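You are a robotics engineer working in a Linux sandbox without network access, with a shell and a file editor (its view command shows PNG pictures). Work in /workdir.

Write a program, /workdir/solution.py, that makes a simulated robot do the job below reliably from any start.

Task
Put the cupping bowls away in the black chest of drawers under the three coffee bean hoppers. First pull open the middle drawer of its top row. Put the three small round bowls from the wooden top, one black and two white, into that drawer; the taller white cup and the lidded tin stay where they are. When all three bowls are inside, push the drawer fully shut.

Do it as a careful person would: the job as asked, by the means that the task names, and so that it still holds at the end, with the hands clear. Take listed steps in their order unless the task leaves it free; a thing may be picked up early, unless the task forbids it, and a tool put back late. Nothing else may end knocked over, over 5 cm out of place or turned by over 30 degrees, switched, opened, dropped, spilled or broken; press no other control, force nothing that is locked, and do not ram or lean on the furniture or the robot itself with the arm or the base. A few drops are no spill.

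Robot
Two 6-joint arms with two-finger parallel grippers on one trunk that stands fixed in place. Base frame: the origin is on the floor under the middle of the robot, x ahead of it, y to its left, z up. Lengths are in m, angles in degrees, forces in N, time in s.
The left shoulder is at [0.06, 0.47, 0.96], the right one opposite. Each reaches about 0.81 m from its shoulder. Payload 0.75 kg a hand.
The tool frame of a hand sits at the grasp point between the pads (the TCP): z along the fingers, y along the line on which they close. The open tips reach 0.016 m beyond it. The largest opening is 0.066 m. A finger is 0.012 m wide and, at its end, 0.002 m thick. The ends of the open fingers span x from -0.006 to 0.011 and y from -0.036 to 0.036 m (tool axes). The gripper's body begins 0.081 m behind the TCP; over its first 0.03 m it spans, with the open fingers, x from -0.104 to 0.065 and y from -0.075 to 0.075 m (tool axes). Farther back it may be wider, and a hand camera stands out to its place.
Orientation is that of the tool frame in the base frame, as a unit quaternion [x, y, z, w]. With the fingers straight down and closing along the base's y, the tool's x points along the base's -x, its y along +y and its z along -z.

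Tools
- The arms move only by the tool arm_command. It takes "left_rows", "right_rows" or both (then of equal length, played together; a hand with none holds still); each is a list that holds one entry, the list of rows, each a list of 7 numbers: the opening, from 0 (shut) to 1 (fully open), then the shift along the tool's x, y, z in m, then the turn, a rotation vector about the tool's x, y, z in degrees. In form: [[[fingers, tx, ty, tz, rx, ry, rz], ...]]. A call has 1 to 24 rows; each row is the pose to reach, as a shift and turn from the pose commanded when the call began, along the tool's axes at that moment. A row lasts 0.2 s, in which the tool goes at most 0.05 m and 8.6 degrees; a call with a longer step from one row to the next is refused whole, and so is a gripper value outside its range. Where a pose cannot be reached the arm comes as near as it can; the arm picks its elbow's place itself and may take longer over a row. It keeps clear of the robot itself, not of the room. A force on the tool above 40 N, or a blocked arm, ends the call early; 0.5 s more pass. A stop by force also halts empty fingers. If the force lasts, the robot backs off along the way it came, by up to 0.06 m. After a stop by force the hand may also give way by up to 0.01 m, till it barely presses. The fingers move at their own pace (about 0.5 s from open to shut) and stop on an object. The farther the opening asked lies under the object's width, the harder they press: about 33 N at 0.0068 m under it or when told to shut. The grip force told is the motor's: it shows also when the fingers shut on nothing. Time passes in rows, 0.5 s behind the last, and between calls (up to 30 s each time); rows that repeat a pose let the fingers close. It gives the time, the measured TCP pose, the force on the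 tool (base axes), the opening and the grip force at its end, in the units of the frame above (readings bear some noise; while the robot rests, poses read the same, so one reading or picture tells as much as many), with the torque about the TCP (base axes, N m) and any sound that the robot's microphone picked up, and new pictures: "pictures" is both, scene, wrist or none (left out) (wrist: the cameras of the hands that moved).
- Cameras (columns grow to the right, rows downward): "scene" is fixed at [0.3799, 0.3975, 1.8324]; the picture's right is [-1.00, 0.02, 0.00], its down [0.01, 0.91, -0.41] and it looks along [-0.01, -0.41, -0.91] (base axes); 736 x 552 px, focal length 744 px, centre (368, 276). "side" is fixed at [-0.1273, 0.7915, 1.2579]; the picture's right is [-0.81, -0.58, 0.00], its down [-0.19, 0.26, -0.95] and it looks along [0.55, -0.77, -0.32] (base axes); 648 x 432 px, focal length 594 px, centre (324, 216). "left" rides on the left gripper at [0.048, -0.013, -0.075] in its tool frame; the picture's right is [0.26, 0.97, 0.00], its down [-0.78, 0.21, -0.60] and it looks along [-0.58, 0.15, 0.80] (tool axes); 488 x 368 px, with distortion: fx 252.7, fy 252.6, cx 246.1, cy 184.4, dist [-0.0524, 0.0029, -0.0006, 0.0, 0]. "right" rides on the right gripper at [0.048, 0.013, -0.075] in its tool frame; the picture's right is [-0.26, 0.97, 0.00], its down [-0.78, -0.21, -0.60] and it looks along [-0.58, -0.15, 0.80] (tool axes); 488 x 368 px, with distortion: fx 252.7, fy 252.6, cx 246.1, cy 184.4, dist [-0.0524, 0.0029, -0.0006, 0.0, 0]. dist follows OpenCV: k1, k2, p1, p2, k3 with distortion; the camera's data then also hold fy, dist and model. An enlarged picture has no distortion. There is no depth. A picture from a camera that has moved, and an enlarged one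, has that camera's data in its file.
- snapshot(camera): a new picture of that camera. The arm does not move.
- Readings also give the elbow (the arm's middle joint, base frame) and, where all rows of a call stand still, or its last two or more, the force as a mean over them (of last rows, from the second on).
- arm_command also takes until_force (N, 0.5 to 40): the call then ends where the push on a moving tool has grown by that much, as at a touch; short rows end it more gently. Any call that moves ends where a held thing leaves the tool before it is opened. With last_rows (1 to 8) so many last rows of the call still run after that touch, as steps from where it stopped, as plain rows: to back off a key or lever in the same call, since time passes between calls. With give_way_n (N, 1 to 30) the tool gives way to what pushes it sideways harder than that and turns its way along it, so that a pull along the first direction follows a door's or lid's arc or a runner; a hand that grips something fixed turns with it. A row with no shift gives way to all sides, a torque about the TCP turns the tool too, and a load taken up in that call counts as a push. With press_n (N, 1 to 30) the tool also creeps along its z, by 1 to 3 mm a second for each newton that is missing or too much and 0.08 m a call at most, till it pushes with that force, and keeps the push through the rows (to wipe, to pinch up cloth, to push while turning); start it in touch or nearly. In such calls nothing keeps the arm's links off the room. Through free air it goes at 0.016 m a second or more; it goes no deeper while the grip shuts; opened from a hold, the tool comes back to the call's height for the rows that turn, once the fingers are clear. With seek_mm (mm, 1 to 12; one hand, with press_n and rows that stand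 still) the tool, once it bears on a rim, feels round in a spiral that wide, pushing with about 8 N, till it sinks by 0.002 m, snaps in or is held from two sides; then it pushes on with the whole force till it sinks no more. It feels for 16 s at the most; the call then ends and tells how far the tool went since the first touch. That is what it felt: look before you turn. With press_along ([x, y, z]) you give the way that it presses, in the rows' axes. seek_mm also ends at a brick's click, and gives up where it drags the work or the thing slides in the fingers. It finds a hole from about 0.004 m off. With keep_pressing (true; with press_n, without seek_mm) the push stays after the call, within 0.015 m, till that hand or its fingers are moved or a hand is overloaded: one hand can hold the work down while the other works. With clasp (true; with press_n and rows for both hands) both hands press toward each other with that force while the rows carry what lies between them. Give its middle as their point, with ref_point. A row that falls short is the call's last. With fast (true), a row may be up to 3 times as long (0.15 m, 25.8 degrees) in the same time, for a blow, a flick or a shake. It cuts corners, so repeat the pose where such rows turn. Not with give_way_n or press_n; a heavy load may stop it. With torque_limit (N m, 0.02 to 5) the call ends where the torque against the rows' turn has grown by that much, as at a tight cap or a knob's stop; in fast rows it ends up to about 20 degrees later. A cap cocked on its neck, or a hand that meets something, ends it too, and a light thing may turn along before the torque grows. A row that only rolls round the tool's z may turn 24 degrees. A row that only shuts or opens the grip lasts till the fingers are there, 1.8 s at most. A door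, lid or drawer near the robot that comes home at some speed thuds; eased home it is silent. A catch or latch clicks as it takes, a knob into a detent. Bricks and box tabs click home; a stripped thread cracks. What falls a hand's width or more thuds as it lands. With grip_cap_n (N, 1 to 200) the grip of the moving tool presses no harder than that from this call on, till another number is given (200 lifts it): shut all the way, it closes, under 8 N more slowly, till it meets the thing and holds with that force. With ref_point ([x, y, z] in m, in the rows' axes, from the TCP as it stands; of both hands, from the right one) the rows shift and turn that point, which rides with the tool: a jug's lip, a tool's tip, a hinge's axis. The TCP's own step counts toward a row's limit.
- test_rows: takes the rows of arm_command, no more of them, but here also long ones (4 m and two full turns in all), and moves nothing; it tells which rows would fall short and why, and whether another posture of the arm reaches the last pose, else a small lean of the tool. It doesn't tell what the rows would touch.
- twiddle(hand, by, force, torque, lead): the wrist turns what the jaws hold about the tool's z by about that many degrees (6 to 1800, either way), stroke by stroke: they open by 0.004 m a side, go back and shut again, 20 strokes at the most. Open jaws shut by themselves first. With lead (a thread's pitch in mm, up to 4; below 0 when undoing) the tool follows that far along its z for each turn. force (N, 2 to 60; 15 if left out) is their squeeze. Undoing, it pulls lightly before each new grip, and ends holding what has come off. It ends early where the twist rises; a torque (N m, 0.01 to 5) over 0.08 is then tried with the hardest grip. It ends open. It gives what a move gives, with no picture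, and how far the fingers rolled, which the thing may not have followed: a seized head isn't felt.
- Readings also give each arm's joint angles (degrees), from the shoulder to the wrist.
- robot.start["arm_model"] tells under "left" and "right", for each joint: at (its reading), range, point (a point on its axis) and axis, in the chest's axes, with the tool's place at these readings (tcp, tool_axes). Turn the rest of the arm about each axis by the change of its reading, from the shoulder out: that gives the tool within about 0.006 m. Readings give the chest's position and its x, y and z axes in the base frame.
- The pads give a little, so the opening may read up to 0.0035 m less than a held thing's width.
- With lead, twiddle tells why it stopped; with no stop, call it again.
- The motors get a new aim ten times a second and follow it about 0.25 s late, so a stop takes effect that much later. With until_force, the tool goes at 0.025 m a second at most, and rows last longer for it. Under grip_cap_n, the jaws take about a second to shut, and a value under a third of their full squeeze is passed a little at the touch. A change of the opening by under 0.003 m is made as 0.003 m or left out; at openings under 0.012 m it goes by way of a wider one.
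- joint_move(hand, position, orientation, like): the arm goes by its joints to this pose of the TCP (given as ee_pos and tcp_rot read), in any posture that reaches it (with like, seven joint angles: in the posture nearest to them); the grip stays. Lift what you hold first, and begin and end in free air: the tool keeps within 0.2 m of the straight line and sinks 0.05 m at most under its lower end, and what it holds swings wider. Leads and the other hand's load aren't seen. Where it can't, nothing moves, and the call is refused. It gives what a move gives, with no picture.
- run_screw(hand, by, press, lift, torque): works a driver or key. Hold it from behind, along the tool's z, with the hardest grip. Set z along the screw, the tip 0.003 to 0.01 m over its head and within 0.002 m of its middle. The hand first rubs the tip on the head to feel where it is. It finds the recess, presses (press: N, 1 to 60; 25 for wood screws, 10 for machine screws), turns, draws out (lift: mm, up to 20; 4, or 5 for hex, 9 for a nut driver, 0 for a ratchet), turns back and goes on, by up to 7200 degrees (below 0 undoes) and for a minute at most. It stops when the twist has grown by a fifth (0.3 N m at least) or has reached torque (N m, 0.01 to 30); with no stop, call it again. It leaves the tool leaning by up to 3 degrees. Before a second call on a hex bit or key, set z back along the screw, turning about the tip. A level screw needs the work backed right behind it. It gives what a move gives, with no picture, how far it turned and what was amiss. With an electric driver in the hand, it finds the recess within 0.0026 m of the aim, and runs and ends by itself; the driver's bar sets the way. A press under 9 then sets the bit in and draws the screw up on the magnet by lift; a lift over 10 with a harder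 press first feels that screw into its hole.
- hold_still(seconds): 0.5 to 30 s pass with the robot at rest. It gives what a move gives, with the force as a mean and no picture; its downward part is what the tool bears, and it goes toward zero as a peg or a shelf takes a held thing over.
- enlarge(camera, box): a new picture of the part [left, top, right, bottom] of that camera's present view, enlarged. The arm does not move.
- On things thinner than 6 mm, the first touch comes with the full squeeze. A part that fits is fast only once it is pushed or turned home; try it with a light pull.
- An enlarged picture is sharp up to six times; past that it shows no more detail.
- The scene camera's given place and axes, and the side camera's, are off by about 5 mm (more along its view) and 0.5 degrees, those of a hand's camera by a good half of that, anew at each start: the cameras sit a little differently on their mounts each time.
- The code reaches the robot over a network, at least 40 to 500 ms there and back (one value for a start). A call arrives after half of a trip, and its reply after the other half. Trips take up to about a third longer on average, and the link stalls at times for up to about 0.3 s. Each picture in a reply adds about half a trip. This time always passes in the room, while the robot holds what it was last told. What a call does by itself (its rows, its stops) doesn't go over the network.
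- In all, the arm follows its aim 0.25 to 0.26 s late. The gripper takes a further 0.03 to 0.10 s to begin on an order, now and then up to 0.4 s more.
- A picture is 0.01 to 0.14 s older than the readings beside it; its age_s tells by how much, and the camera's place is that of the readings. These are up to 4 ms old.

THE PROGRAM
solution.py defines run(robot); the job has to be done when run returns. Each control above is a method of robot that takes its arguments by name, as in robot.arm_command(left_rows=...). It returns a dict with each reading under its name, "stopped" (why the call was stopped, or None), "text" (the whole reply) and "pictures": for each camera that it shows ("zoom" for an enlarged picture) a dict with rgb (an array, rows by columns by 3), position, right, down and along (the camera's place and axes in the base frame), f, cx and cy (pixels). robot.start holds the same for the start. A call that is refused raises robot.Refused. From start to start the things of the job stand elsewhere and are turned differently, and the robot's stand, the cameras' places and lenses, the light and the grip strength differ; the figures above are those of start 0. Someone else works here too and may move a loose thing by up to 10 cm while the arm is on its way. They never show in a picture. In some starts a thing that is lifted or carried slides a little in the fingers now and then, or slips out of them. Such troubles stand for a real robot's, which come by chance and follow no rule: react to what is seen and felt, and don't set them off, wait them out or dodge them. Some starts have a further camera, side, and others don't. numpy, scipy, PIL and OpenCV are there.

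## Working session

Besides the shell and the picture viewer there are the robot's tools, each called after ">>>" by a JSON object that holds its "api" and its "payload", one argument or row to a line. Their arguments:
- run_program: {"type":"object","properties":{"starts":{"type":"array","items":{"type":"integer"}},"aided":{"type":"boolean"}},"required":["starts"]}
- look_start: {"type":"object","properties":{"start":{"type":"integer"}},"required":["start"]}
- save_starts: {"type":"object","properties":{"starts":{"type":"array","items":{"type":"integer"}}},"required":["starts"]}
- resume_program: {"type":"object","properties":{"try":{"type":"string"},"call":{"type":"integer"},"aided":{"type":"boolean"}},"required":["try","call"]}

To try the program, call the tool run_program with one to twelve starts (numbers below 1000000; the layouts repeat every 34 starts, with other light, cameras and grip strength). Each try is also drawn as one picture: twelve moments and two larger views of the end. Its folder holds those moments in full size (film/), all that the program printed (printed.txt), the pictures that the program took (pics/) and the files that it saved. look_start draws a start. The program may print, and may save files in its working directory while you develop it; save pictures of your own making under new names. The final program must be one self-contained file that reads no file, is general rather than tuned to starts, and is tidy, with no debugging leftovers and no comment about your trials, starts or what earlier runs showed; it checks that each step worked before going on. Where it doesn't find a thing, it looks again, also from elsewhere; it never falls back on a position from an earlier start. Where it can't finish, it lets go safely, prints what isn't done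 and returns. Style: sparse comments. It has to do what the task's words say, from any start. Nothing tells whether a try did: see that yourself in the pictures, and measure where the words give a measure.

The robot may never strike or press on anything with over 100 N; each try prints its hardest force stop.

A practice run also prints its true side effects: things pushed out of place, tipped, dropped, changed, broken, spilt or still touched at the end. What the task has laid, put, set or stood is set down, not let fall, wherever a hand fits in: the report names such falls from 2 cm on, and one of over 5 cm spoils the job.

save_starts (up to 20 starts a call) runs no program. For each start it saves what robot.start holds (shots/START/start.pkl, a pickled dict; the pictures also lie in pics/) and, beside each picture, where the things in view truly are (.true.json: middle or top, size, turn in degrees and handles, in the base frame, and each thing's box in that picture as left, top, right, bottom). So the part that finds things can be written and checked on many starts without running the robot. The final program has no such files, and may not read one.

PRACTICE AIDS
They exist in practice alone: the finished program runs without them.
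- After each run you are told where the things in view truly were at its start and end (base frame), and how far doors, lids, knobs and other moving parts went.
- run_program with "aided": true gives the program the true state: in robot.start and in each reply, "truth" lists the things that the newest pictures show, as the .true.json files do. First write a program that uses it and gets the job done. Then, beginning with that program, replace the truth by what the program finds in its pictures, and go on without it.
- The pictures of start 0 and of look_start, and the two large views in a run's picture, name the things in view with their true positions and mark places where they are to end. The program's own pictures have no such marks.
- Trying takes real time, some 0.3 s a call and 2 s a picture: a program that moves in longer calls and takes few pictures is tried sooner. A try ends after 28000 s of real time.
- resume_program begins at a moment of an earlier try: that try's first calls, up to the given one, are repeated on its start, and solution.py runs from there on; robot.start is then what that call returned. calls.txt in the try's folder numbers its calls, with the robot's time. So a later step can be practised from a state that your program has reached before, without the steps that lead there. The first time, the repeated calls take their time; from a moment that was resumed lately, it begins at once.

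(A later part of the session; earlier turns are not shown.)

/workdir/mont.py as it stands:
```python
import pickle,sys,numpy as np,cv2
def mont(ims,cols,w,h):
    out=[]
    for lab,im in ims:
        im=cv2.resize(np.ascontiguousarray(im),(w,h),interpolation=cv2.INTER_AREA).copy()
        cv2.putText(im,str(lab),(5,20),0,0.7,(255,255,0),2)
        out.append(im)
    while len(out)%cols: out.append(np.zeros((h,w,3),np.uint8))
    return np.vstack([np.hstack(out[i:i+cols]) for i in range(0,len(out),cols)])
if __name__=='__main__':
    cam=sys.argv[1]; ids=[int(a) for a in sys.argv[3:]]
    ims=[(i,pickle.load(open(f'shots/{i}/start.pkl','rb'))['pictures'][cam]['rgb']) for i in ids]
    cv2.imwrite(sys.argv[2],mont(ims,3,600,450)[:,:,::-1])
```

```bash
cd /workdir; cat src/collect.py; cat dev.py; cat show.py
```

```text
import pickle
class A0:
    def __init__(s,robot,hand,place):
        s.robot=robot;s.hand=hand;s.place=place;s.read(robot.start);s.cp=s.p.copy();s.cR=s.R.copy();s.g=1.0
        s.sh=SHOULDER[hand];s.rng=np.random.default_rng(1);s.body=body(hand)
    def read(s,r):
        h=s.hand;s.r=r
        s.p=np.array(r[h+'_ee_pos']);s.R=Rotation.from_quat(r[h+'_tcp_rot']).as_matrix();j=rad(r[h+'_joint angles'])[[0,1,3,4,5,6]]
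        s.q=j*([-1,1,1,-1,1,-1] if h=='left' else 1);s.f=np.array(r[h+'_force']);s.w=r[h+'_width']
    def clear(s,room,q,w=JAW):
        p,R,e,wr=forward(s.sh,q)
        P=placed(np.vstack([s.body,fingers(w)]),p,R)
        d=room.distance(s.place.local(P)).min(-1)
        t=np.linspace(0,1,12)[:,None]
        links=np.concatenate([e[:,None]+t*(wr-e)[:,None],e[:,None]+.5*t*(s.sh-e)[:,None]],1)
        d=np.minimum(d,room.distance(s.place.local(links)).min(-1)-.03)
        B=placed(np.vstack([BLOCK[::2],RAIL[::5]]),p,R)
        d=np.minimum(d,segment_distance(B,e,wr).min(-1)-.01)
        d=np.minimum(d,segment_distance(P[:,::6],s.sh+0*e,e).min(-1)-.04)
        return d
    def play(s,ps,Rs,**kw):
        path=list(zip(ps,Rs))
        while path:
            ch,path=path[:24],path[24:]
            rows=[[s.g,*map(float,s.cR.T@(a-s.cp)),*map(float,np.degrees(turn_of(s.cR.T@b)))] for a,b in ch]
            k=dict(kw)
            if path: k.pop('pictures',None)
            r=s.robot.arm_command(**{s.hand+'_rows':[rows]},**k)
            s.read(r);s.cp,s.cR=ch[-1]
            print('go',s.hand,'t',r['t'],'err',((s.p-s.cp)*1e3).round(1),np.degrees(turn_of(s.R@s.cR.T)).round(1),'F',s.f,'w',s.w,'j',np.degrees(s.q).round(),r['stopped'])
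            if r['stopped']:
                print(r['text']);s.cp=s.p.copy();s.cR=s.R.copy();break
        return r
    def go(s,p=None,R=None,g=None,step=.03,hold=0,**kw):
        p=s.cp if p is None else np.array(p,float);R=s.cR if R is None else R
        if g is not None:s.g=g
        rv=turn_of(s.cR.T@R)
        n=int(max(1,np.ceil(norm(p-s.cp)/step),np.ceil(np.degrees(norm(rv))/7)))
        t=np.r_[np.arange(1,n+1)/n,np.ones(hold)][:,None]
        return s.play(s.cp+(p-s.cp)*t,s.cR@turn(rv*t),**kw)
    def travel(s,room,q,**kw):
        q0=inverse(s.sh,s.cp,s.cR)
        m=min(.02,s.clear(room,np.array([q0,q]),s.g*JAW).min()-.002)
        lo=np.maximum(np.minimum(q0,q)-.8,Q_LOW);hi=np.minimum(np.maximum(q0,q)+.8,Q_HIGH)
        path=find_path(q0,q,lambda x:s.clear(room,x,s.g*JAW)>m,lambda:s.rng.uniform(lo,hi),rad([1.2,1.2,1.5,2,2,3]),s.rng)
        if path is None: print('no path',m);return None
        p,R=forward(s.sh,path)[:2]
        keep=[0]
            if i==len(p)-1 or norm(p[i+1]-p[keep[-1]])>.045 or norm(turn_of(R[keep[-1]].T@R[i+1]))>rad(8): keep.append(i)
        return s.play(p[keep[1:]],R[keep[1:]],**kw)
def run(robot):
    d=[t for t in robot.start['truth'] if 'spare lid' in t['name']][0]
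    h=np.array(d['handles'][0]);a=-np.array(d['axis']);place=Place(h[0],h[1],np.arctan2(a[1],a[0]));C=place.R
    hand=min(HANDS,key=lambda k:norm(SHOULDER[k]-h))
    A=A0(robot,hand,place);room=fixed_room(place)
    room.add_box((0.02,.4,-.46,-.05,.9,.96));room.add_box((.24,.42,-.46,-.15,.9,1.04))
    shut=room.copy();opn=room.copy()
    for b in drawer_boxes(0):shut.add_box(b)
    for b in drawer_boxes(TRAVEL):opn.add_box(b)
    opn.add_box((-.223,-.185,-.075,.075,.784,.794))
    if hand=='left' and abs(place.yaw)<.3:
        B=A0(robot,'right',place);B.travel(shut,rad([10,-30,105,0,105,0]))
    def tool(a,b,s):
        a,b=rad(a),rad(b)
        y=-s*np.array([np.cos(a),0,np.sin(a)]);z=np.cos(b)*np.array([np.sin(a),0,-np.cos(a)])+np.sin(b)*np.array([0,1,0])
        return C@np.stack([np.cross(y,z),y,z],1)
    s=1 if hand=='right' else -1
    log=[]
    def rec(r,pulled):
        if r: log.append(dict(pic=r['pictures'][hand],q=A.q,p=A.p,R=A.R,w=A.w,pulled=pulled,hand=hand,h=h,yaw=place.yaw,f=A.f,cp=A.cp,cR=A.cR,truth=[t for t in r['truth'] if 'top spare' in t['name'] or 'bowl' in t['name']]))
    R=tool(60,15*s,s);A.g=.7
    rec(A.travel(shut,inverse(A.sh,h-R[:,2]*.14,R),pictures='wrist'),0)
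    rec(A.go(h-R[:,2]*.05,R,pictures='wrist'),0)
    A.go(h,R,step=.01)
    A.go(g=0,hold=3)
    A.go(h+C@[-.228,0,0],tool(42,15*s+10*s*(hand=='left'),s),step=.015)
    A.go(A.p,A.R,g=.35,hold=3)
    A.go(A.cp-A.cR[:,2]*.04+C@[-.01,0,0],step=.01)
    A.go(A.cp+[0,0,.1],g=1)
    rng=np.random.default_rng(int(abs(h[1])*1000));n=0
    while n<26:
        over=n%3==2
        p=place.base(rng.uniform([0,-.35,1.0],[.15,0,1.08]) if over else rng.uniform([-.14,-.06,.86],[-.04,.06,1.0]))
        R=attitude(rng.uniform(-np.pi,np.pi),rad(rng.uniform(-15,15)),rad(rng.uniform(-30,30)))
        q=inverse(A.sh,p,R)
        if joint_room(q)<0 or A.clear(opn,q[None])[0]<.025 or abs(q[5]-A.q[5])>2.2: continue
        rec(A.travel(opn,q,pictures='wrist'),TRAVEL);n+=1
    pickle.dump(log,open('log.pkl','wb'))
import pickle,json,glob,os,numpy as np,cv2
def load(i):
    s=pickle.load(open(f'shots/{i}/start.pkl','rb'))
    th={}
    for f in glob.glob(f'shots/{i}/pics/*.true.json'):
        for t in json.load(open(f))['things']:
            th[(t['name'],tuple(t['centre']))]=t
    d=[t for t in th.values() if 'spare lid' in t['name']][0]
    b=[t for t in th.values() if 'bowl' in t['name']]
    a=-np.array(d['axis']); yaw=np.arctan2(a[1],a[0])
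    return s,np.array(d['handles'][0]),yaw,[np.array(x['centre']) for x in b],list(th.values())
def Rz(a): return np.array([[np.cos(a),-np.sin(a),0],[np.sin(a),np.cos(a),0],[0,0,1]])
def proj(p,P):
    P=np.asarray(P,float)-p['position']
    z=P@np.asarray(p['along']); x=P@np.asarray(p['right'])/z; y=P@np.asarray(p['down'])/z
    if 'dist' in p:
        k1,k2,p1,p2,k3=p['dist']; r=x*x+y*y; g=1+k1*r+k2*r*r+k3*r**3
        x,y=x*g+2*p1*x*y+p2*(r+2*x*x),y*g+p1*(r+2*y*y)+2*p2*x*y
    uv=np.stack([p['f']*x+p['cx'],p.get('fy',p['f'])*y+p['cy']],-1)
    uv[z<0.01]=-1e4
    return uv
def rect(p,h,yaw,z,u=(-0.3,0.5),v=(-0.6,0.6),res=0.002):
    U,V=np.meshgrid(np.arange(u[1],u[0],-res),np.arange(v[1],v[0],-res),indexing='ij')
    P=np.stack([U,V,U*0],-1)@Rz(yaw).T+[h[0],h[1],z]
    uv=proj(p,P).astype(np.float32)-0.5
    return cv2.remap(p['rgb'],uv[...,0],uv[...,1],cv2.INTER_LINEAR)
def pic(path):
    p=json.load(open(path[:-4]+'.json')); p={k:(np.array(v) if isinstance(v,list) else v) for k,v in p.items()}
    p['rgb']=cv2.imread(path)[:,:,::-1].copy(); return p
def plane(p,o,ax,ay,xr,yr,res,grid=0.05,gam=.6):
    X,Y=np.meshgrid(np.arange(xr[0],xr[1],res),np.arange(yr[1],yr[0],-res))
    P=np.asarray(o)+X[...,None]*np.asarray(ax)+Y[...,None]*np.asarray(ay)
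    uv=proj(p,P).astype(np.float32)-0.5
    im=cv2.remap(p['rgb'],uv[...,0],uv[...,1],cv2.INTER_CUBIC)
    im=(255*(im/255.)**gam).astype(np.uint8);ov=im.copy()
    for x in np.arange(np.ceil(xr[0]/grid)*grid,xr[1],grid):
        c=int(round((x-xr[0])/res));cv2.line(ov,(c,0),(c,im.shape[0]),(0,255,0),1);cv2.putText(im,f'{x:.2f}',(c+2,12),0,.4,(255,0,0),1);cv2.putText(ov,f'{x:.2f}',(c+2,12),0,.4,(255,0,0),1)
    for y in np.arange(np.ceil(yr[0]/grid)*grid,yr[1],grid):
        c=int(round((yr[1]-y)/res));cv2.line(ov,(0,c),(im.shape[1],c),(0,255,0),1);cv2.putText(im,f'{y:.2f}',(2,c-2),0,.4,(255,0,0),1);cv2.putText(ov,f'{y:.2f}',(2,c-2),0,.4,(255,0,0),1)
    return cv2.addWeighted(im,.6,ov,.4,0)
def tile(ims,cols,out):
    H=max(i.shape[0] for i in ims);W=max(i.shape[1] for i in ims)
    ims=[np.pad(i,((0,H-i.shape[0]),(0,W-i.shape[1]),(0,0))) for i in ims]
    while len(ims)%cols: ims.append(ims[0]*0)
    cv2.imwrite(out,np.vstack([np.hstack(ims[i:i+cols]) for i in range(0,len(ims),cols)])[:,:,::-1])
import sys,cv2,numpy as np,os
from mont import mont
out,cols,w,gam=sys.argv[1],int(sys.argv[2]),int(sys.argv[3]),float(sys.argv[4])
ims=[]
for f in sys.argv[5:]:
    im=cv2.imread(f)
    im=(255*(im/255.)**gam).astype(np.uint8)
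    ims.append((os.path.basename(f)[:-4],im))
cv2.imwrite(out,mont(ims,cols,w,w*3//4))
```

>>> {"api": "run_program", "payload": {
  "starts": [2,20,0,1],
  "aided": true
}}

```text
start 2: the program ran to its end; ended at 110 s after 36 calls; force stops 0; side effects: none; picture: runs/008_start2/film.png
truly, at the start (base frame, m): top spare lid drawer middle [0.642, -0.451, 0.754], slid to 0.0 (shut 0.0, open 0.218); cupping bowl middle [0.344, -0.633, 0.93], turned 25.0 degrees; cupping bowl middle [0.479, -0.511, 0.93], turned 45.0 degrees; cupping bowl middle [0.397, -0.786, 0.93], turned 165.0 degrees; decaf bean bin lever middle [0.565, -0.559, 1.166], turned to -0.0 degrees (shut 0.0, open 50.0); locker door nine middle [0.724, 0.439, 1.208], turned to 0.0 degrees (shut 0.0, open 95.0); kenya bean bin lever middle [0.713, -0.411, 1.166], turned to -0.0 degrees (shut 0.0, open 50.0)
truly, at the end (base frame, m): top spare lid drawer middle [0.488, -0.297, 0.754], slid to 0.2184 (shut 0.0, open 0.218); cupping bowl middle [0.344, -0.633, 0.93], turned 25.0 degrees; inside of the top spare lid drawer top [0.526, -0.336, 0.696], turned -135.0 degrees; cupping bowl middle [0.479, -0.511, 0.93], turned 45.0 degrees; cupping bowl middle [0.397, -0.786, 0.93], turned 165.0 degrees; decaf bean bin lever middle [0.565, -0.559, 1.166], turned to -0.0 degrees (shut 0.0, open 50.0); kenya bean bin lever middle [0.713, -0.411, 1.166], turned to -0.0 degrees (shut 0.0, open 50.0); top sachet drawer middle [0.43, -0.663, 0.754], slid to 0.0 (shut 0.0, open 0.218); locker door nine middle [0.724, 0.439, 1.208], turned to 0.0 degrees (shut 0.0, open 95.0)
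truly, parts that move: top spare lid drawer slides from 0 (shut) to 218 (open) mm: 0 at the start, 0 to 218.4 on the way, 218.4 at the end; decaf bean bin lever turns from 0 (shut) to 50 (open) degrees: -0 at the start, -0 to -0 on the way, -0 at the end; locker door nine turns from 0 (shut) to 95 (open) degrees: 0 at the start, 0 to 0 on the way, 0 at the end; kenya bean bin lever turns from 0 (shut) to 50 (open) degrees: -0 at the start, -0 to -0 on the way, -0 at the end; top sachet drawer slides from 0 (shut) to 218 (open) mm: 0 at the start, 0 to 0 on the way, 0 at the end; second spare lid drawer slides from 0 (shut) to 218 (open) mm: 0 at the start, 0 to 0 on the way, 0 at the end; top napkin drawer slides from 0 (shut) to 218 (open) mm: 0 at the start, 0 to 0 on the way, 0 at the end; second sachet drawer slides from 0 (shut) to 218 (open) mm: 0 at the start, 0 to 0 on the way, 0 at the end
 -0.1] F [2.1 0.  5.8] w 0.0655 j [  14.   20.   98.   23.   59. -128.] None
go right t 45.8 err [-0.5 -0.6  0.6] [0.1 0.  0.1] F [-17.8  -5.6  -4.9] w 0.0655 j [ 16.  26.  73.  14.  74. -21.] None
go right t 49.2 err [-3.6  3.1 -2.4] [0.5 0.6 0.3] F [-11.5   5.5  -4. ] w 0.0655 j [-18.   5.  94.  -9.  65.  19.] None
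go right t 52.8 err [-0.4 -1.3  1. ] [ 0.2  0.  -0.3] F [-12.8  -7.6  -3.2] w 0.0655 j [ 25.  17.  90. -15.  71.  -7.] None
go right t 55.4 err [  1.8  -2.2 -10.2] [-1.1  1.4  0.4] F [ 8.4  5.2 -0.3] w 0.0655 j [31. 17. 91. -6. 67. 46.] None
go right t 61.0 err [-0.9 -0.3 -1.3] [ 0.7 -0.3 -0.2] F [-14.    4.1  -6.9] w 0.0655 j [-19.   7.  84. -14. 101. 108.] None
go right t 66.7 err [ 0.5 -2.3  6.1] [ 0.4 -0.8 -0.7] F [ 0.7 -0.4  5.3] w 0.0655 j [ 8. 12. 69. 11. 77. 94.] None
go right t 69.3 err [-1.2 -1.8  1.9] [-0.1  0.4 -0.4] F [-18.2  -5.9  -0.8] w 0.0655 j [18. 32. 70. 12. 83. 52.] None
go right t 71.1 err [  1.   -0.1 -18.6] [-0.9  2.2 -0.6] F [ 2.8  1.3 -7.3] w 0.0655 j [29. 27. 70. -2. 85. 36.] None
go right t 74.7 err [1.8 1.7 3.3] [-0.1 -0.7 -0. ] F [ 1.1 -0.4  5.1] w 0.0655 j [-35.   7.  85.   9.  95.  31.] None
go right t 77.5 err [-0.1 -2.2  1.8] [ 0.7 -0.2 -0. ] F [-23.8  -6.7  -6. ] w 0.0655 j [ 17.  38.  52.  14. 117.  46.] None
go right t 81.3 err [  1.2   0.7 -13.1] [-0.2  1.9 -0.1] F [20.1  9.6  1.6] w 0.0655 j [ 26.  27.  71. -15.  96. 131.] None
go right t 84.2 err [ 2.8 -0.7 -9.5] [ 1.6  1.2 -0.3] F [12.3 -7.6  4.3] w 0.0655 j [-33.  -5. 101.   1.  74.  77.] None
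go right t 87.7 err [ 0.3 -2.3  4.4] [-0.1 -0.2  0.3] F [-3.1 -1.1  4.1] w 0.0655 j [ 16.  14.  92.  18.  58. 146.] None
go right t 90.4 err [ 0.  -1.1  1. ] [ 0.3  0.1 -0.7] F [-20.  -10.2  -5.9] w 0.0655 j [ 28.  34.  57.  -7.  99. 111.] None
go right t 92.8 err [ 2.4  1.2 -7.2] [0.6 1.2 0.2] F [13.6  0.4  3.6] w 0.0655 j [ -1.  -3.  95.  -4.  85. 120.] None
go right t 95.4 err [-0.1 -1.8  1.3] [-0.1  0.2 -0.4] F [-18.5  -7.3  -1.3] w 0.0655 j [ 21.  36.  69.  16.  82. 116.] None
go right t 97.6 err [  1.8   0.7 -11.2] [-0.4  1.7 -0. ] F [14.4 10.3 -1. ] w 0.0655 j [ 36.  18.  92. -24.  79. 143.] None
go right t 101.7 err [-0.4  2.3 -1.9] [ 0.5 -0.  -0.2] F [-13.4   7.3  -5.8] w 0.0655 j [-28.   9.  89.  -4.  82.  40.] None
go right t 104.9 err [-0.2 -3.7  2.1] [ 0.  -0.1 -0.5] F [-13.3  -3.4  -3.9] w 0.0655 j [15. 11. 96. 13. 76. 10.] None
go right t 109.8 err [ 1.7 -0.2 -9.8] [-0.3  1.8  0.1] F [13.   3.9  0.4] w 0.0655 j [ 23.   4. 103.   1.  58. 133.] None

start 20: the program ran to its end; ended at 106 s after 36 calls; force stops 0; side effects: none; picture: runs/008_start20/film.png
truly, at the start (base frame, m): top spare lid drawer middle [0.642, -0.381, 0.754], slid to 0.0 (shut 0.0, open 0.218); cupping bowl middle [0.403, -0.504, 0.93], turned 88.0 degrees; cupping bowl middle [0.518, -0.401, 0.93], turned 45.0 degrees; cupping bowl middle [0.515, -0.581, 0.93], turned 45.0 degrees; decaf bean bin lever middle [0.565, -0.489, 1.166], turned to -0.0 degrees (shut 0.0, open 50.0); locker door nine middle [0.724, 0.51, 1.208], turned to 0.0 degrees (shut 0.0, open 95.0); kenya bean bin lever middle [0.713, -0.34, 1.166], turned to -0.0 degrees (shut 0.0, open 50.0)
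truly, at the end (base frame, m): top spare lid drawer middle [0.488, -0.226, 0.754], slid to 0.2184 (shut 0.0, open 0.218); cupping bowl middle [0.403, -0.504, 0.93], turned 88.0 degrees; inside of the top spare lid drawer top [0.526, -0.265, 0.696], turned -135.0 degrees; cupping bowl middle [0.518, -0.401, 0.93], turned 45.0 degrees; cupping bowl middle [0.515, -0.581, 0.93], turned 45.0 degrees; top napkin drawer middle [0.854, -0.169, 0.754], slid to 0.0 (shut 0.0, open 0.218); kenya bean bin lever middle [0.713, -0.34, 1.166], turned to -0.0 degrees (shut 0.0, open 50.0); second spare lid drawer middle [0.642, -0.381, 0.562], slid to 0.0 (shut 0.0, open 0.218); bean cup middle [0.919, -0.17, 0.955], turned 45.0 degrees; decaf bean bin lever middle [0.565, -0.489, 1.166], turned to -0.0 degrees (shut 0.0, open 50.0); locker door nine middle [0.724, 0.51, 1.208], turned to 0.0 degrees (shut 0.0, open 95.0); top sachet drawer middle [0.43, -0.593, 0.754], slid to 0.0 (shut 0.0, open 0.218); brazil bean bin lever middle [0.862, -0.192, 1.166], turned to -0.0 degrees (shut 0.0, open 50.0)
truly, parts that move: top spare lid drawer slides from 0 (shut) to 218 (open) mm: 0 at the start, 0 to 218.4 on the way, 218.4 at the end; decaf bean bin lever turns from 0 (shut) to 50 (open) degrees: -0 at the start, -0 to -0 on the way, -0 at the end; locker door nine turns from 0 (shut) to 95 (open) degrees: 0 at the start, 0 to 0 on the way, 0 at the end; kenya bean bin lever turns from 0 (shut) to 50 (open) degrees: -0 at the start, -0 to -0 on the way, -0 at the end; top sachet drawer slides from 0 (shut) to 218 (open) mm: 0 at the start, 0 to 0 on the way, 0 at the end; second spare lid drawer slides from 0 (shut) to 218 (open) mm: 0 at the start, 0 to 0 on the way, 0 at the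 end; top napkin drawer slides from 0 (shut) to 218 (open) mm: 0 at the start, 0 to 0 on the way, 0 at the end; second sachet drawer slides from 0 (shut) to 218 (open) mm: 0 at the start, 0 to 0 on the way, 0 at the end
7  1.3] [-0.1  0.1  0. ] F [-15.2  -5.4  -0.9] w 0.0657 j [ 25.  33.  68.  22.  81. 119.] None
go right t 43.6 err [  3.1   3.2 -11.5] [ 0.3  1.1 -0.3] F [17.   5.1  3.2] w 0.0657 j [17. 14. 77. -2. 87. 24.] None
go right t 45.4 err [-1.1 -1.6  1. ] [-0.4  0.1  0.4] F [-9.2 -5.8  0.4] w 0.0657 j [30. 24. 75. 12. 74. 73.] None
go right t 49.0 err [ 0.8 -0.4 -0.1] [0.1 0.2 0.2] F [-18.5 -15.3  -7. ] w 0.0657 j [ 38.  37.  50. -10.  97. 165.] None
go right t 51.8 err [ 3.3  1.9 -4.2] [ 0.4  0.9 -0.1] F [12.   0.4  5.7] w 0.0657 j [ -4. -12. 105.  -2.  85.  48.] None
go right t 54.1 err [-2.3 -3.6  0.5] [-0.2  0.8 -0.3] F [-11.   -8.7  -2.1] w 0.0657 j [ 37.  17.  83. -15.  68.  47.] None
go right t 55.5 err [ 1.5 -1.  -8.8] [-0.9  1.1 -0.5] F [11.6 11.  -1.3] w 0.0657 j [ 43.  13. 104. -21.  56.  35.] None
go right t 60.9 err [ 3.5  0.1 -3.3] [0.5 0.3 0.4] F [11.4 -0.8  2.5] w 0.0657 j [-14. -19. 117.   8.  74. 111.] None
go right t 61.9 err [ 3.8 -0.8 -2.9] [0.6 0.3 0.4] F [10.6 -2.6  1.9] w 0.0657 j [-18. -20. 118.  10.  76. 116.] None
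go right t 67.1 err [-0.2 -3.1  2.4] [ 0.   0.4 -0.6] F [-9.  -6.1 -0.1] w 0.0657 j [ 37.   9. 105. -14.  41.  49.] None
go right t 71.5 err [0.7 1.1 1. ] [0.3 0.1 0.6] F [-17.  -12.4  -0.6] w 0.0657 j [ 36.  42.  63. -11. 102. 162.] None
go right t 74.0 err [ 2.6  0.5 -3.6] [0.2 1.1 0.3] F [11.  -1.3  4.3] w 0.0657 j [ -9. -13. 105.  12.  87. 162.] None
go right t 78.3 err [ 1.2 -1.7 -0.7] [-0.2  0.1 -0.5] F [-21.3 -10.2  -1.2] w 0.0657 j [24. 48. 51. 25. 97. 70.] None
go right t 83.1 err [  1.9   1.4 -13.7] [-1.   1.3 -0.7] F [15.1 15.   2.2] w 0.0657 j [ 44.  29.  71. -22.  93. -53.] None
go right t 88.5 err [ 0.3  0.9 -2.3] [ 0.6 -0.3  0.5] F [-6.7  2.8 -4.6] w 0.0657 j [-13.  -7. 105.   5.  80.  42.] None
go right t 89.9 err [-0.1  2.8 -2.4] [ 0.8 -0.4  0.4] F [-11.3   5.7  -6.2] w 0.0657 j [-22.  -4. 102.   4.  85.  54.] None
go right t 93.8 err [-1.5 -0.6  1.9] [-0.4  0.1  0.1] F [-15.8 -10.2  -3.7] w 0.0657 j [ 35.  31.  70. -13.  79.  14.] None
go right t 96.8 err [  0.1   0.6 -14.2] [-0.7  1.8  0.6] F [12.4  5.4 -1.5] w 0.0657 j [24. 29. 75. 10. 73. 43.] None
go right t 100.0 err [ 3.2  2.7 -7. ] [ 0.7  0.8 -0.3] F [14.5 -0.7  1.5] w 0.0657 j [ -3.   4.  94.   5.  96. -65.] None
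go right t 102.9 err [-0.1 -1.9  1.1] [-0.1  0.   0.1] F [-14.9  -8.9  -1.2] w 0.0657 j [27. 25. 77. 22. 84. 33.] None
go right t 106.2 err [-0.6 -1.5 -0.4] [ 0.   0.6 -0.1] F [-9.2 -7.2  1.9] w 0.0657 j [ 39.  43.  63. -23.  75. 102.] None

start 0: the program ran to its end; ended at 96 s after 36 calls; force stops 1, the hardest at 50 N; side effects: none; picture: runs/008_start0/film.png
truly, at the start (base frame, m): top spare lid drawer middle [0.573, 0.235, 0.754], slid to 0.0 (shut 0.0, open 0.218); cupping bowl middle [0.48, -0.07, 0.93], turned 162.0 degrees; cupping bowl middle [0.5, 0.066, 0.93], turned 90.0 degrees; cupping bowl middle [0.625, -0.064, 0.93], turned 90.0 degrees; decaf bean bin lever middle [0.595, 0.104, 1.166], turned to -0.0 degrees (shut 0.0, open 50.0); kenya bean bin lever middle [0.595, 0.314, 1.166], turned to -0.0 degrees (shut 0.0, open 50.0)
truly, at the end (base frame, m): top spare lid drawer middle [0.518, 0.235, 0.754], slid to 0.0549 (shut 0.0, open 0.218); cupping bowl middle [0.48, -0.07, 0.93], turned 162.0 degrees; cupping bowl middle [0.5, 0.066, 0.93], turned 90.0 degrees; cupping bowl middle [0.625, -0.064, 0.93], turned 90.0 degrees; top sachet drawer middle [0.573, -0.065, 0.754], slid to 0.0 (shut 0.0, open 0.218); second spare lid drawer middle [0.573, 0.235, 0.562], slid to 0.0 (shut 0.0, open 0.218); decaf bean bin lever middle [0.595, 0.104, 1.166], turned to -0.0 degrees (shut 0.0, open 50.0); kenya bean bin lever middle [0.595, 0.314, 1.166], turned to -0.0 degrees (shut 0.0, open 50.0); top napkin drawer middle [0.573, 0.535, 0.754], slid to 0.0 (shut 0.0, open 0.218); refill tin middle [0.73, -0.034, 0.955], turned -90.0 degrees; refill tin lid middle [0.73, -0.034, 1.025], turned -90.0 degrees; second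 sachet drawer middle [0.573, -0.065, 0.562], slid to 0.0 (shut 0.0, open 0.218)
truly, parts that move: top spare lid drawer slides from 0 (shut) to 218 (open) mm: 0 at the start, 0 to 128.5 on the way, 54.9 at the end; decaf bean bin lever turns from 0 (shut) to 50 (open) degrees: -0 at the start, -0 to -0 on the way, -0 at the end; kenya bean bin lever turns from 0 (shut) to 50 (open) degrees: -0 at the start, -0 to -0 on the way, -0 at the end; top napkin drawer slides from 0 (shut) to 218 (open) mm: 0 at the start, 0 to 0 on the way, 0 at the end; second spare lid drawer slides from 0 (shut) to 218 (open) mm: 0 at the start, 0 to 0 on the way, 0 at the end; top sachet drawer slides from 0 (shut) to 218 (open) mm: 0 at the start, 0 to 0 on the way, 0 at the end; second napkin drawer slides from 0 (shut) to 218 (open) mm: 0 at the start, 0 to 0 on the way, 0 at the end; second sachet drawer slides from 0 (shut) to 218 (open) mm: 0 at the start, 0 to 0 on the way, 0 at the end
e stop); the commanded pose is now the measured one
go left t 48.7 err [-2.5 -0.7 -5.7] [ 1.1  1.1 -0.5] F [11.5 -9.6 -1. ] w 0.0656 j [-37.   6. 114.   1.  53. -65.] None
go left t 49.7 err [-1.7 -0.6 -4.5] [ 1.   0.5 -0.1] F [13.5 -7.  -1.7] w 0.0656 j [-28.   1. 125. -14.  49. -48.] None
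go left t 52.8 err [-3.4  1.8 -1.4] [ 0.5 -0.3 -0.3] F [-19.9   9.3  -7.2] w 0.0656 j [ -29.   24.   65.  -28.   84. -133.] None
go left t 56.5 err [-1.2  1.6 -4.4] [0.9 0.5 0.5] F [13.  -7.3 -1.3] w 0.0656 j [-36.  -4. 128.  -7.  52. -37.] None
go left t 59.9 err [-2.5  2.3 -0.5] [-0.1 -0.4 -0.2] F [-12.1  11.   -3.5] w 0.0656 j [ -40.   12.  100.   -0.   77. -121.] None
go left t 62.2 err [-4.8  1.8 -1.3] [ 0.3 -0.1  0.2] F [-15.   16.8  -9.4] w 0.0656 j [-47.  24.  63.  19.  85. -84.] None
go left t 63.8 err [ 0.1  0.7 -5.6] [1.1 0.2 0.8] F [ 10.4 -12.5   2.3] w 0.0656 j [-50.   2. 106.  21.  69. -61.] None
go left t 66.0 err [-3.4  1.4 -0.2] [ 0.2 -0.7 -0.1] F [-12.5  10.9  -4.6] w 0.0656 j [-43.  12.  89.   8.  88.   9.] None
go left t 70.7 err [-5.7  1.9 -1.1] [ 0.8  0.1 -0.5] F [-15.1  11.   -5.6] w 0.0656 j [ -40.   16.   72.    1.   77. -107.] None
go left t 72.3 err [ 0.3  0.5 -6.8] [1.1 0.5 0.7] F [ 10.7 -10.5   2.8] w 0.0656 j [-46.  -1. 108.   4.  62. -77.] None
go left t 73.6 err [ 1.3 -0.6  4. ] [-0.2 -1.1 -0. ] F [ 0.9 -1.6  4.5] w 0.0656 j [-35.   3. 110.  -3.  67. -48.] None
go left t 75.8 err [-3.   1.9 -1. ] [ 0.4 -0.2 -0.3] F [-15.8  20.3  -9.1] w 0.0656 j [-49.  33.  53.  25.  92. -91.] None
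go left t 77.8 err [-0.1 -0.1 -6.2] [ 1.2  0.3 -0.2] F [ 10.4 -11.6  -1.5] w 0.0656 j [-43.  11. 109.  11.  71. -67.] None
go left t 80.7 err [-0.9  1.1 -8.1] [1.3 0.3 0.4] F [ 11.  -11.5   1.2] w 0.0656 j [-53.   1. 112.   8.  62.  -5.] None
go left t 84.1 err [-5.4  0.4 -0.8] [ 0.2 -0.2 -0.1] F [-15.   15.2  -7.2] w 0.0656 j [-44.  22.  69.  27.  90.  85.] None
go left t 85.7 err [-1.   0.6 -7.6] [1.4 0.3 0.5] F [ 10.5 -12.8   2.2] w 0.0656 j [-50.   4. 103.  19.  67. 103.] None
go left t 88.6 err [-1.2  0.  -0.3] [ 0.3 -0.3 -0.8] F [ 5.7 -4.1  4.6] w 0.0656 j [-32.   4. 119. -18.  56.  75.] None
go left t 90.8 err [-1.8  1.3 -2.4] [-0.  -0.1  0.3] F [-18.9  17.8  -9.9] w 0.0656 j [-41.  33.  49.  18. 108. 100.] None
go left t 92.7 err [-3.6 -1.1 -9.4] [ 1.3  0.9 -0.6] F [ 13.3 -13.4  -1.9] w 0.0656 j [-46.  20.  94.  16.  82.  48.] None
go left t 96.2 err [-2.1  0.8 -8.7] [ 1.2  0.8 -0.9] F [ 11.6 -10.   -3.7] w 0.0656 j [-39.   8. 124. -20.  21.   9.] None

start 1: the program ran to its end; ended at 85 s after 34 calls; force stops 1, the hardest at 40 N; side effects: none; picture: runs/008_start1/film.png
truly, at the start (base frame, m): top spare lid drawer middle [0.522, 0.501, 0.754], slid to 0.0 (shut 0.0, open 0.218); cupping bowl middle [0.687, 0.241, 0.93], turned -109.0 degrees; cupping bowl middle [0.545, 0.374, 0.93], turned 135.0 degrees; cupping bowl middle [0.725, 0.371, 0.93], turned 135.0 degrees; kenya bean bin lever middle [0.482, 0.572, 1.166], turned to -0.0 degrees (shut 0.0, open 50.0); brazil bean bin lever middle [0.333, 0.721, 1.166], turned to -0.0 degrees (shut 0.0, open 50.0); decaf bean bin lever middle [0.63, 0.424, 1.166], turned to -0.0 degrees (shut 0.0, open 50.0); bean cup middle [0.311, 0.778, 0.955], turned 135.0 degrees
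truly, at the end (base frame, m): top spare lid drawer middle [0.498, 0.477, 0.754], slid to 0.0335 (shut 0.0, open 0.218); cupping bowl middle [0.687, 0.241, 0.93], turned -109.0 degrees; cupping bowl middle [0.543, 0.375, 0.93], turned 125.0 degrees; cupping bowl middle [0.725, 0.371, 0.93], turned 135.0 degrees; top napkin drawer middle [0.31, 0.713, 0.754], slid to 0.0 (shut 0.0, open 0.218); kenya bean bin lever middle [0.482, 0.572, 1.166], turned to -0.0 degrees (shut 0.0, open 50.0); second spare lid drawer middle [0.522, 0.501, 0.562], slid to 0.0 (shut 0.0, open 0.218); bean cup middle [0.311, 0.778, 0.955], turned 135.0 degrees; decaf bean bin lever middle [0.63, 0.424, 1.166], turned to -0.0 degrees (shut 0.0, open 50.0); top sachet drawer middle [0.734, 0.289, 0.754], slid to 0.0 (shut 0.0, open 0.218)
truly, parts that move: top spare lid drawer slides from 0 (shut) to 218 (open) mm: 0 at the start, 0 to 181.1 on the way, 33.5 at the end; kenya bean bin lever turns from 0 (shut) to 50 (open) degrees: -0 at the start, -0 to -0 on the way, -0 at the end; brazil bean bin lever turns from 0 (shut) to 50 (open) degrees: -0 at the start, -0 to -0 on the way, -0 at the end; decaf bean bin lever turns from 0 (shut) to 50 (open) degrees: -0 at the start, -0 to -0 on the way, -0 at the end; top napkin drawer slides from 0 (shut) to 218 (open) mm: 0 at the start, 0 to 0 on the way, 0 at the end; second spare lid drawer slides from 0 (shut) to 218 (open) mm: 0 at the start, 0 to 0 on the way, 0 at the end; top sachet drawer slides from 0 (shut) to 218 (open) mm: 0 at the start, 0 to 0 on the way, 0 at the end; second napkin drawer slides from 0 (shut) to 218 (open) mm: 0 at the start, 0 to 0 on the way, 0 at the end
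 [0.8 0.6 0.6] F [-27.4  10.3 -11.4] w 0.0658 j [-20.  37.  39.  -4.  92.  21.] None
go left t 36.1 err [ 0.5  0.9 -5.1] [0.6 1.2 0.1] F [13.6 -3.5  1. ] w 0.0658 j [ -8. -13. 126. -13.  62.  92.] None
go left t 38.8 err [-3.3  4.8 -0.1] [0.2 0.2 0.9] F [-12.    7.4  -4.7] w 0.0658 j [-32.  -2. 109.   4.  72. 129.] None
go left t 41.0 err [-2.8  1.7 -1.5] [ 0.6  0.6 -0.2] F [-28.   11.7 -13.2] w 0.0658 j [-23.  37.  38.  10. 102.  87.] None
go left t 42.9 err [ 0.3  2.5 -5.9] [1.1 1.3 0.3] F [14.9 -6.9  0. ] w 0.0658 j [-25.  -3. 117.  -1.  59.  85.] None
go left t 46.2 err [-1.2  2.1 -3.5] [ 0.6  0.7 -0.3] F [13.1 -3.9  1. ] w 0.0658 j [-16.  -3. 120. -10.  58.  10.] None
go left t 48.3 err [-2.9  5.5 -3.1] [0.4 0.6 0.2] F [-21.6   9.5  -9.7] w 0.0658 j [-21.  26.  58.   1.  67.  -4.] None
go left t 50.8 err [ 0.5  1.8 -4.4] [0.8 1.  0.2] F [13.5 -7.3 -2.1] w 0.0658 j [-30.  -1. 124.   5.  65. -65.] None
go left t 52.1 err [-3.9  3.6 -9.7] [1.3 1.6 0.5] F [  1.6  -0.1 -10. ] w 0.0658 j [-40.  -4. 120.  22.  70. -74.] None
go left t 54.0 err [-5.   2.2 -0.7] [ 0.5  0.5 -0.2] F [-19.4   9.6  -8.6] w 0.0658 j [-26.  25.  60.  26.  90. -86.] None
go left t 56.5 err [ 1.4  2.7 -8.5] [ 1.1  1.1 -0.4] F [15.1 -5.   0. ] w 0.0658 j [ -18.    6.  104.  -27.   79. -101.] None
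go left t 59.4 err [ 0.5  0.8 -5.7] [0.6 1.2 0.7] F [12.5 -3.7 -2. ] w 0.0658 j [-13.   4. 106.  -8.  92. -36.] None
go left t 64.1 err [-5.5  2.8 -1.3] [0.4 0.5 0. ] F [-16.1   2.8  -6.4] w 0.0658 j [ -12.    6.   90.   -8.   74. -152.] None
go left t 65.4 err [ 0.9  5.5 -6.9] [ 1.   1.4 -0. ] F [14.3 -3.1 -1.9] w 0.0658 j [ -15.   -1.  122.  -26.   44. -149.] None
go left t 68.6 err [-4.1  2.   1.3] [ 0.3 -0.1  0.7] F [-13.5   2.   -2.2] w 0.0658 j [-12.   2. 117. -18.  66. -74.] None
go left t 72.5 err [-3.4  3.8 -2. ] [0.2 0.5 0.7] F [-16.8   5.   -9.1] w 0.0658 j [-15.   9.  78.  -8.  70.  21.] None
go left t 74.9 err [0.3 1.3 1.8] [-0.2 -0.3  0.6] F [ 2.3 -0.5  3.3] w 0.0658 j [-28.  10. 101.  16.  75.  45.] None
go left t 76.5 err [-2.5  4.2 -0.1] [0.5 0.2 0.1] F [-10.9  10.8  -1.3] w 0.0658 j [-40.  18.  94.  17.  92.   7.] None
go left t 80.4 err [ -1.3   0.3 -18.9] [ 1.1  2.9 -0. ] F [-0.4 -1.1 -6.9] w 0.0658 j [-23.  15.  78.  22.  78. -87.] None
go left t 82.7 err [-0.4  1.5 -2.9] [0.7 0.9 0.1] F [13.9 -1.4 -2.7] w 0.0658 j [ -6.  -3. 132. -28.  61. -51.] None
go left t 84.8 err [-6.6  5.6 -6.9] [1.1 2.  0.2] F [-0.8  0.8 -7.7] w 0.0658 j [ -30.   -4.  130.    9.   54. -132.] None
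```

```bash
cd /workdir; head -c 3500 runs/008_start0/printed.txt; echo; echo ------; head -c 2500 runs/008_start1/printed.txt; ls runs/008_start0 runs/008_start0/film; grep -n "stop" runs/008_start1/printed.txt | cut -c1-300
```

```text
go right t 3.4 err [ 1.6 -0.7 -2. ] [0.9 0.3 0.1] F [8.  2.4 9.3] w 0.066 j [  9. -30. 105.   1. 105.  -1.] None
go left t 8.6 err [ 4.8 -1.1  7.4] [-0.9 -0.8  0.6] F [ 2.8 -2.7  4.7] w 0.046 j [-58.   8. 158. 133.  52. -87.] None
go left t 10.0 err [-0.3  0.5  5.8] [-0.  -0.3 -0. ] F [-7.7  5.9  7.3] w 0.046 j [-46.  24. 144. 147.  52. -91.] None
go left t 11.6 err [-0.4 -0.7  4.5] [-0.1 -0.1  0.1] F [-8.9  5.8  7.3] w 0.046 j [-42.  32. 135. 151.  50. -92.] None
go left t 13.4 err [-2.8 -0.3 -1.7] [-0.8  1.2  0.6] F [-9.4  2.5  2.6] w 0.0078 j [-42.  33. 135. 152.  49. -93.] None
go left t 16.0 err [96.6  0.4 -1. ] [ 2.3 -6.8  4.8] F [  7.   -4.3 -10.1] w 0.0076 j [ -59.   24.  152.  145.   50. -106.] None
go left t 18.0 err [84.6  5.4  7.4] [ 2.9 -5.7  2.4] F [-10.3   3.6  -1.6] w 0.0243 j [-45.  27. 143. 150.  47. -96.] None
go left t 19.6 err [88.9  0.7  1.5] [ 2.9 -6.5  3.1] F [  7.7  -5.6 -12.5] w 0.0226 j [-51.  21. 149. 144.  50. -95.] None
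go left t 21.0 err [74.7 -0.2 -0.8] [ 3.8 -7.1  3.2] F [ -1.1   1.4 -10.5] w 0.0656 j [-55.  -5. 150. 116.  34. -63.] None
go left t 26.4 err [67.9  1.8 22. ] [ 2.5 -7.4  2.4] F [-9.8  9.3 -1.7] w 0.0656 j [-46.   7. 113.  53.  58. -97.] None
go left t 29.4 err [70.1  0.8 21.3] [ 2.3 -7.4  2.8] F [-15.4  11.4  -5.3] w 0.0656 j [ -35.   23.   76.    4.   83. -136.] None
go left t 34.3 err [70.8  0.6  9.9] [ 3.1 -6.1  3.9] F [ 14.2 -14.2   0.8] w 0.0656 j [-44.  13.  95.  31.  54. -74.] None
go left t 35.7 err [69.7  4.6 24.7] [ 2.2 -7.4  3.5] F [-18.6  20.6  -9.5] w 0.0656 j [-46.  37.  46.  24.  82. -36.] None
go left t 39.0 err [71.  -0.8 10.4] [ 3.  -6.   3.7] F [ 13.9 -14.   -1. ] w 0.0656 j [-42.  19.  94.  28.  77.  26.] None
go left t 43.8 err [69.1  2.3  1.8] [ 3.6 -5.3  2.4] F [-0.9 -1.5 -7.6] w 0.0656 j [ -28.   17.   92.  -16.   68. -101.] None
go left t 47.1 err [ -8.5 111.2 -67. ] [-17.8  33.8  89.1] F [-6.2  4.7 -0.9] w 0.0656 j [-35.  27.  64.  -6.  79. -66.] stopped in row 10 (left hand): the force on the tool passed its limit at 50 N (the readings are from after the stop); the commanded pose is now the measured one
t: 47.1
left_ee_pos: [0.4758, 0.1519, 1.0017]
left_tcp_rot: [-0.273, 0.957, -0.1, 0.018]
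left_force: [-6.2, 4.7, -0.9]
left_ft_torque: [-0.11, -0.04, -0.01]
left_width: 0.0656
left_grasp_force: 0.1
left_joint angles: [35.3, 26.7, 0.0, 64.1, 5.6, 79.1, 66.4]
left_elbow: [0.2129, 0.3613, 1.2009]
right_ee_pos: [0.2485, -0.4389, 1.1244]
right_tcp_rot: [-0.085, 0.996, 0.009, 0.0]
right_force: [0.0, -0.6, 2.0]
right_ft_torque: [0.01, 0.05, 0.03]
right_width: 0.066
right_grasp_force: 0.0
right_joint angles: [8.4, -30.3, 0.0, 105.8, 1.0, 104.5, -1.3]
right_elbow: [-0.0389, -0.485, 1.249]
left joints allow a turn about the tool's z of: [240.0, -100.0]
chest position: [0.0, 0.0, 0.96]
chest axes: [[1.0, 0.0, 0.0], [0.0, 1.0, 0.0], [0.0, 0.0, 1.0]]
stops so far: 1, the hardest at 50 N
stopped in row 10 (left hand): the force on the tool passed its limit at 50 N (the readings are from after the stop); the commanded pose is now the measured one
go left t 48.7 err [-2.5 -0.7 -5.7] [ 1.1  1.1 -0.5] F [11.5 -9.6 -1. ] w 0.0656 j [-37.   6. 114.   1.  53. -65.] None
go left t 49.7 err [-1.7 -0.6 -4.5] [ 1.   0.5 -0.1] F [13.5 -7.  -1.7] w 0.0656 j [-28.   1. 125. -14.  49. -48.] None
go left t 52.8 err [-3.4  1.8 -1.4] [ 0.5 -0.3 -0.3] F [-19.9   9.3  -7.2] w 0.0656 j [ -29.   24.   65.  -28.   84. -133.] None
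go left t 56.5 err [-1.2  1.6 -4.4] [0.9 0.5 0.5] F [13.  -7.3 -1.3] w 0
------
go left t 4.0 err [ 2.9 -2.1  4.2] [-0.6 -0.5  0.2] F [ 2.2 -4.2  6.3] w 0.0458 j [-64.  13. 146.  78.  64. -76.] None
go left t 5.2 err [0.4 0.4 3.5] [ 0.2 -0.1 -0.2] F [-6.8  5.1  8.3] w 0.0458 j [-45.  25. 144. 101.  58. -86.] None
go left t 6.9 err [-0.8  0.7  3.7] [ 0.2  0.1 -0.2] F [-8.2  3.5  8.5] w 0.0458 j [-35.  31. 139. 112.  57. -88.] None
go left t 8.5 err [-0.4 -0.2  1.7] [ 0.2  0.4 -0.3] F [-6.5  4.1  8.9] w 0.0077 j [-35.  32. 139. 112.  57. -88.] None
go left t 11.9 err [32.5 33.3  0.3] [ 4.7 -2.3  1. ] F [-0.1  6.6  2.7] w 0.0073 j [-70.  25. 142.  84.  51. -92.] None
go left t 13.5 err [29.6 24.7  3.7] [ 2.6 -1.4  1.2] F [-0.2 -5.3  1.3] w 0.0241 j [-63.  25. 142.  90.  52. -92.] None
go left t 15.1 err [34.5 30.1 -6.6] [ 4.  -1.4  1.4] F [  4.9  -7.9 -13.9] w 0.0234 j [-71.  22. 143.  79.  55. -87.] None
go left t 16.4 err [  34.4   29.3 -103.9] [ 3.8 -1.4  1.4] F [  3.   -9.2 -14. ] w 0.0661 j [-71.  21. 143.  79.  55. -86.] None
go left t 18.5 err [  13.2   21.8 -109. ] [3.4 1.  2.4] F [-16.6  -7.5 -10. ] w 0.0633 j [-24.  13. 117.  16.  50.  15.] None
go left t 22.3 err [ 29.1  27.8 -91.3] [ 2.8 -1.7  0.7] F [-5.4  0.5  0.6] w 0.0661 j [-12.  11. 115.  -9.  59. -68.] None
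go left t 24.1 err [ -76.7  -36.1 -128.9] [  8.7  17.2 -54.6] F [ 9.8 -4.7 -1.6] w 0.0633 j [-14.  11. 112. -10.  56. -88.] stopped in row 6 (left hand): the force on the tool passed its limit at 40 N (the readings are from after the stop); the commanded pose is now the measured one
t: 24.1
left_ee_pos: [0.4157, 0.3507, 0.8803]
left_tcp_rot: [-0.643, 0.762, -0.055, -0.052]
left_force: [9.8, -4.7, -1.6]
left_ft_torque: [0.02, -0.31, 0.04]
left_width: 0.0633
left_grasp_force: 0.0
left_joint angles: [14.0, 11.4, 0.0, 111.9, 10.4, 55.5, 88.5]
left_elbow: [0.1738, 0.442, 1.2421]
right_ee_pos: [0.301, -0.4696, 1.1579]
right_tcp_rot: [0.001, 1.0, 0.001, -0.004]
right_force: [-0.8, 0.4, 0.3]
right_ft_torque: [0.02, 0.0, 0.03]
right_width: 0.0661
right_grasp_force: 0.1
right_joint angles: [0.0, -19.2, 0.0, 90.7, 0.1, 108.9, 0.1]
right_elbow: [0.018, -0.4699, 1.263]
left joints allow a turn about the tool's z of: [260.0, -80.0]
chest position: [-0.0002, -0.0002, 0.9599]
chest axes: [[1.0, -0.0001, 0.0001], [0.0001, 1.0, 0.0001], [-0.0001, -0.0001, 1.0]]
stops so far: 1, the hardest at 40 N
stopped in row 6 (left hand): the force on the tool passed its limit at 40 N (the readings are from after the stop); the commanded pose is now the measured one
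go left t 26.5 err [ -2.7   3runs/008_start0:
calls.txt
film
film.png
log.pkl
pics
printed.txt
solution.py

runs/008_start0/film:
00_0s.png
01_9s.png
02_26s.png
03_34s.png
04_44s.png
05_50s.png
06_62s.png
07_71s.png
08_76s.png
09_84s.png
10_96s.png
11_96s.png
11:go left t 24.1 err [ -76.7  -36.1 -128.9] [  8.7  17.2 -54.6] F [ 9.8 -4.7 -1.6] w 0.0633 j [-14.  11. 112. -10.  56. -88.] stopped in row 6 (left hand): the force on the tool passed its limit at 40 N (the readings are from after the stop); the commanded pose is now the measured one
32:stops so far: 1, the hardest at 40 N
33:stopped in row 6 (left hand): the force on the tool passed its limit at 40 N (the readings are from after the stop); the commanded pose is now the measured one
```

View /workdir/runs/008_start0/film.png

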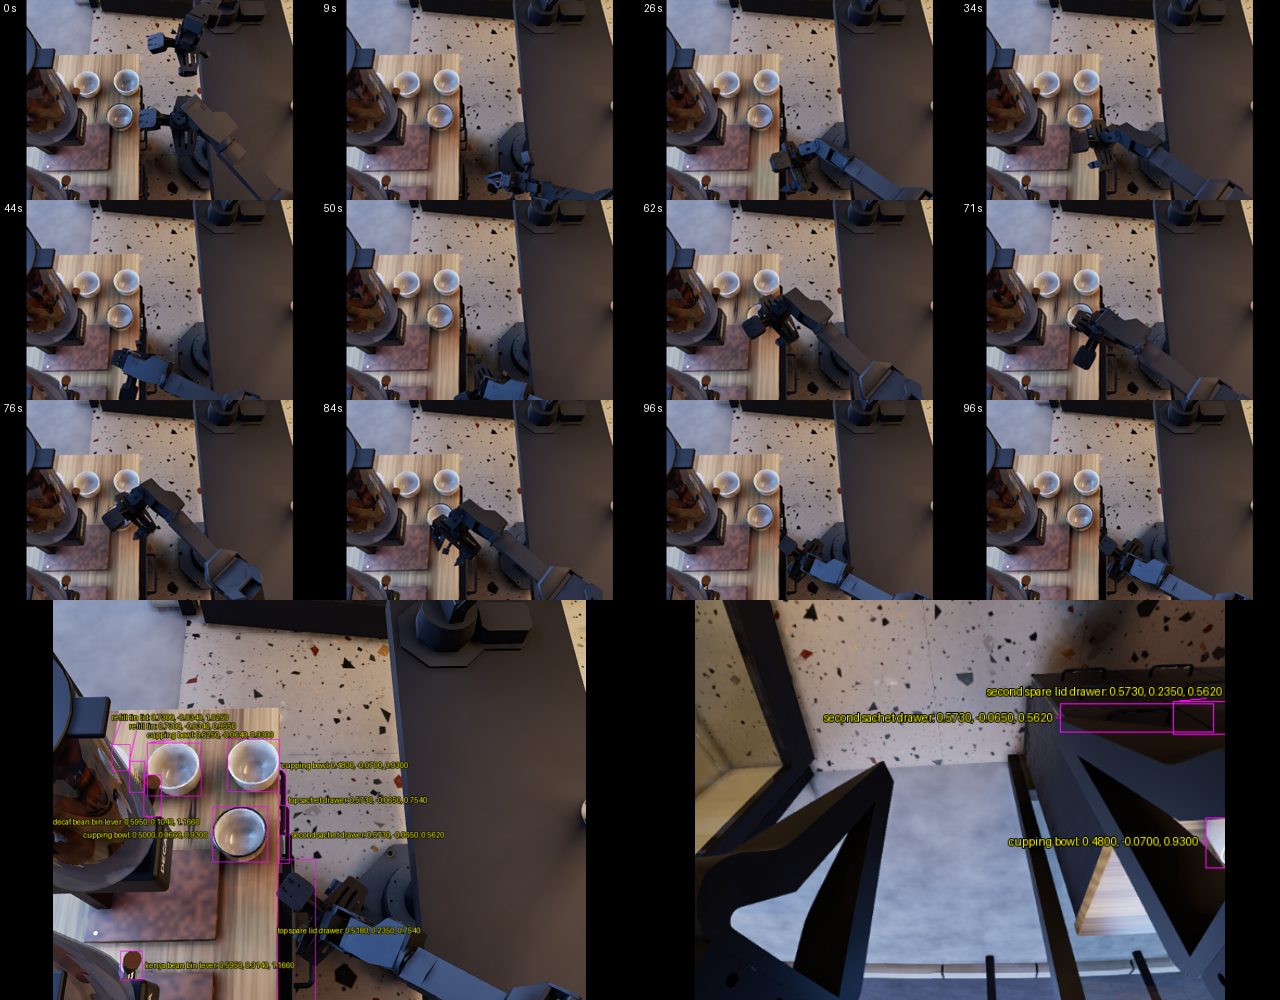

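```bash
cd /workdir; cut -c1-420 runs/008_start0/calls.txt | head -20; echo; cut -c1-420 runs/008_start1/calls.txt | head -14
```

```text
1 3.4 s arm_command
2 8.6 s arm_command
3 10.0 s arm_command
4 11.6 s arm_command
5 13.4 s arm_command
6 16.0 s arm_command
7 18.0 s arm_command
8 19.6 s arm_command
9 21.0 s arm_command
10 26.4 s arm_command
11 29.4 s arm_command
12 34.3 s arm_command
13 35.7 s arm_command
14 39.0 s arm_command
15 43.8 s arm_command
16 47.1 s arm_command
17 48.7 s arm_command
18 49.7 s arm_command
19 52.8 s arm_command
20 56.5 s arm_command

1 4.0 s arm_command
2 5.2 s arm_command
3 6.9 s arm_command
4 8.5 s arm_command
5 11.9 s arm_command
6 13.5 s arm_command
7 15.1 s arm_command
8 16.4 s arm_command
9 18.5 s arm_command
10 22.3 s arm_command
11 24.1 s arm_command
12 26.5 s arm_command
13 30.6 s arm_command
14 33.9 s arm_command
```

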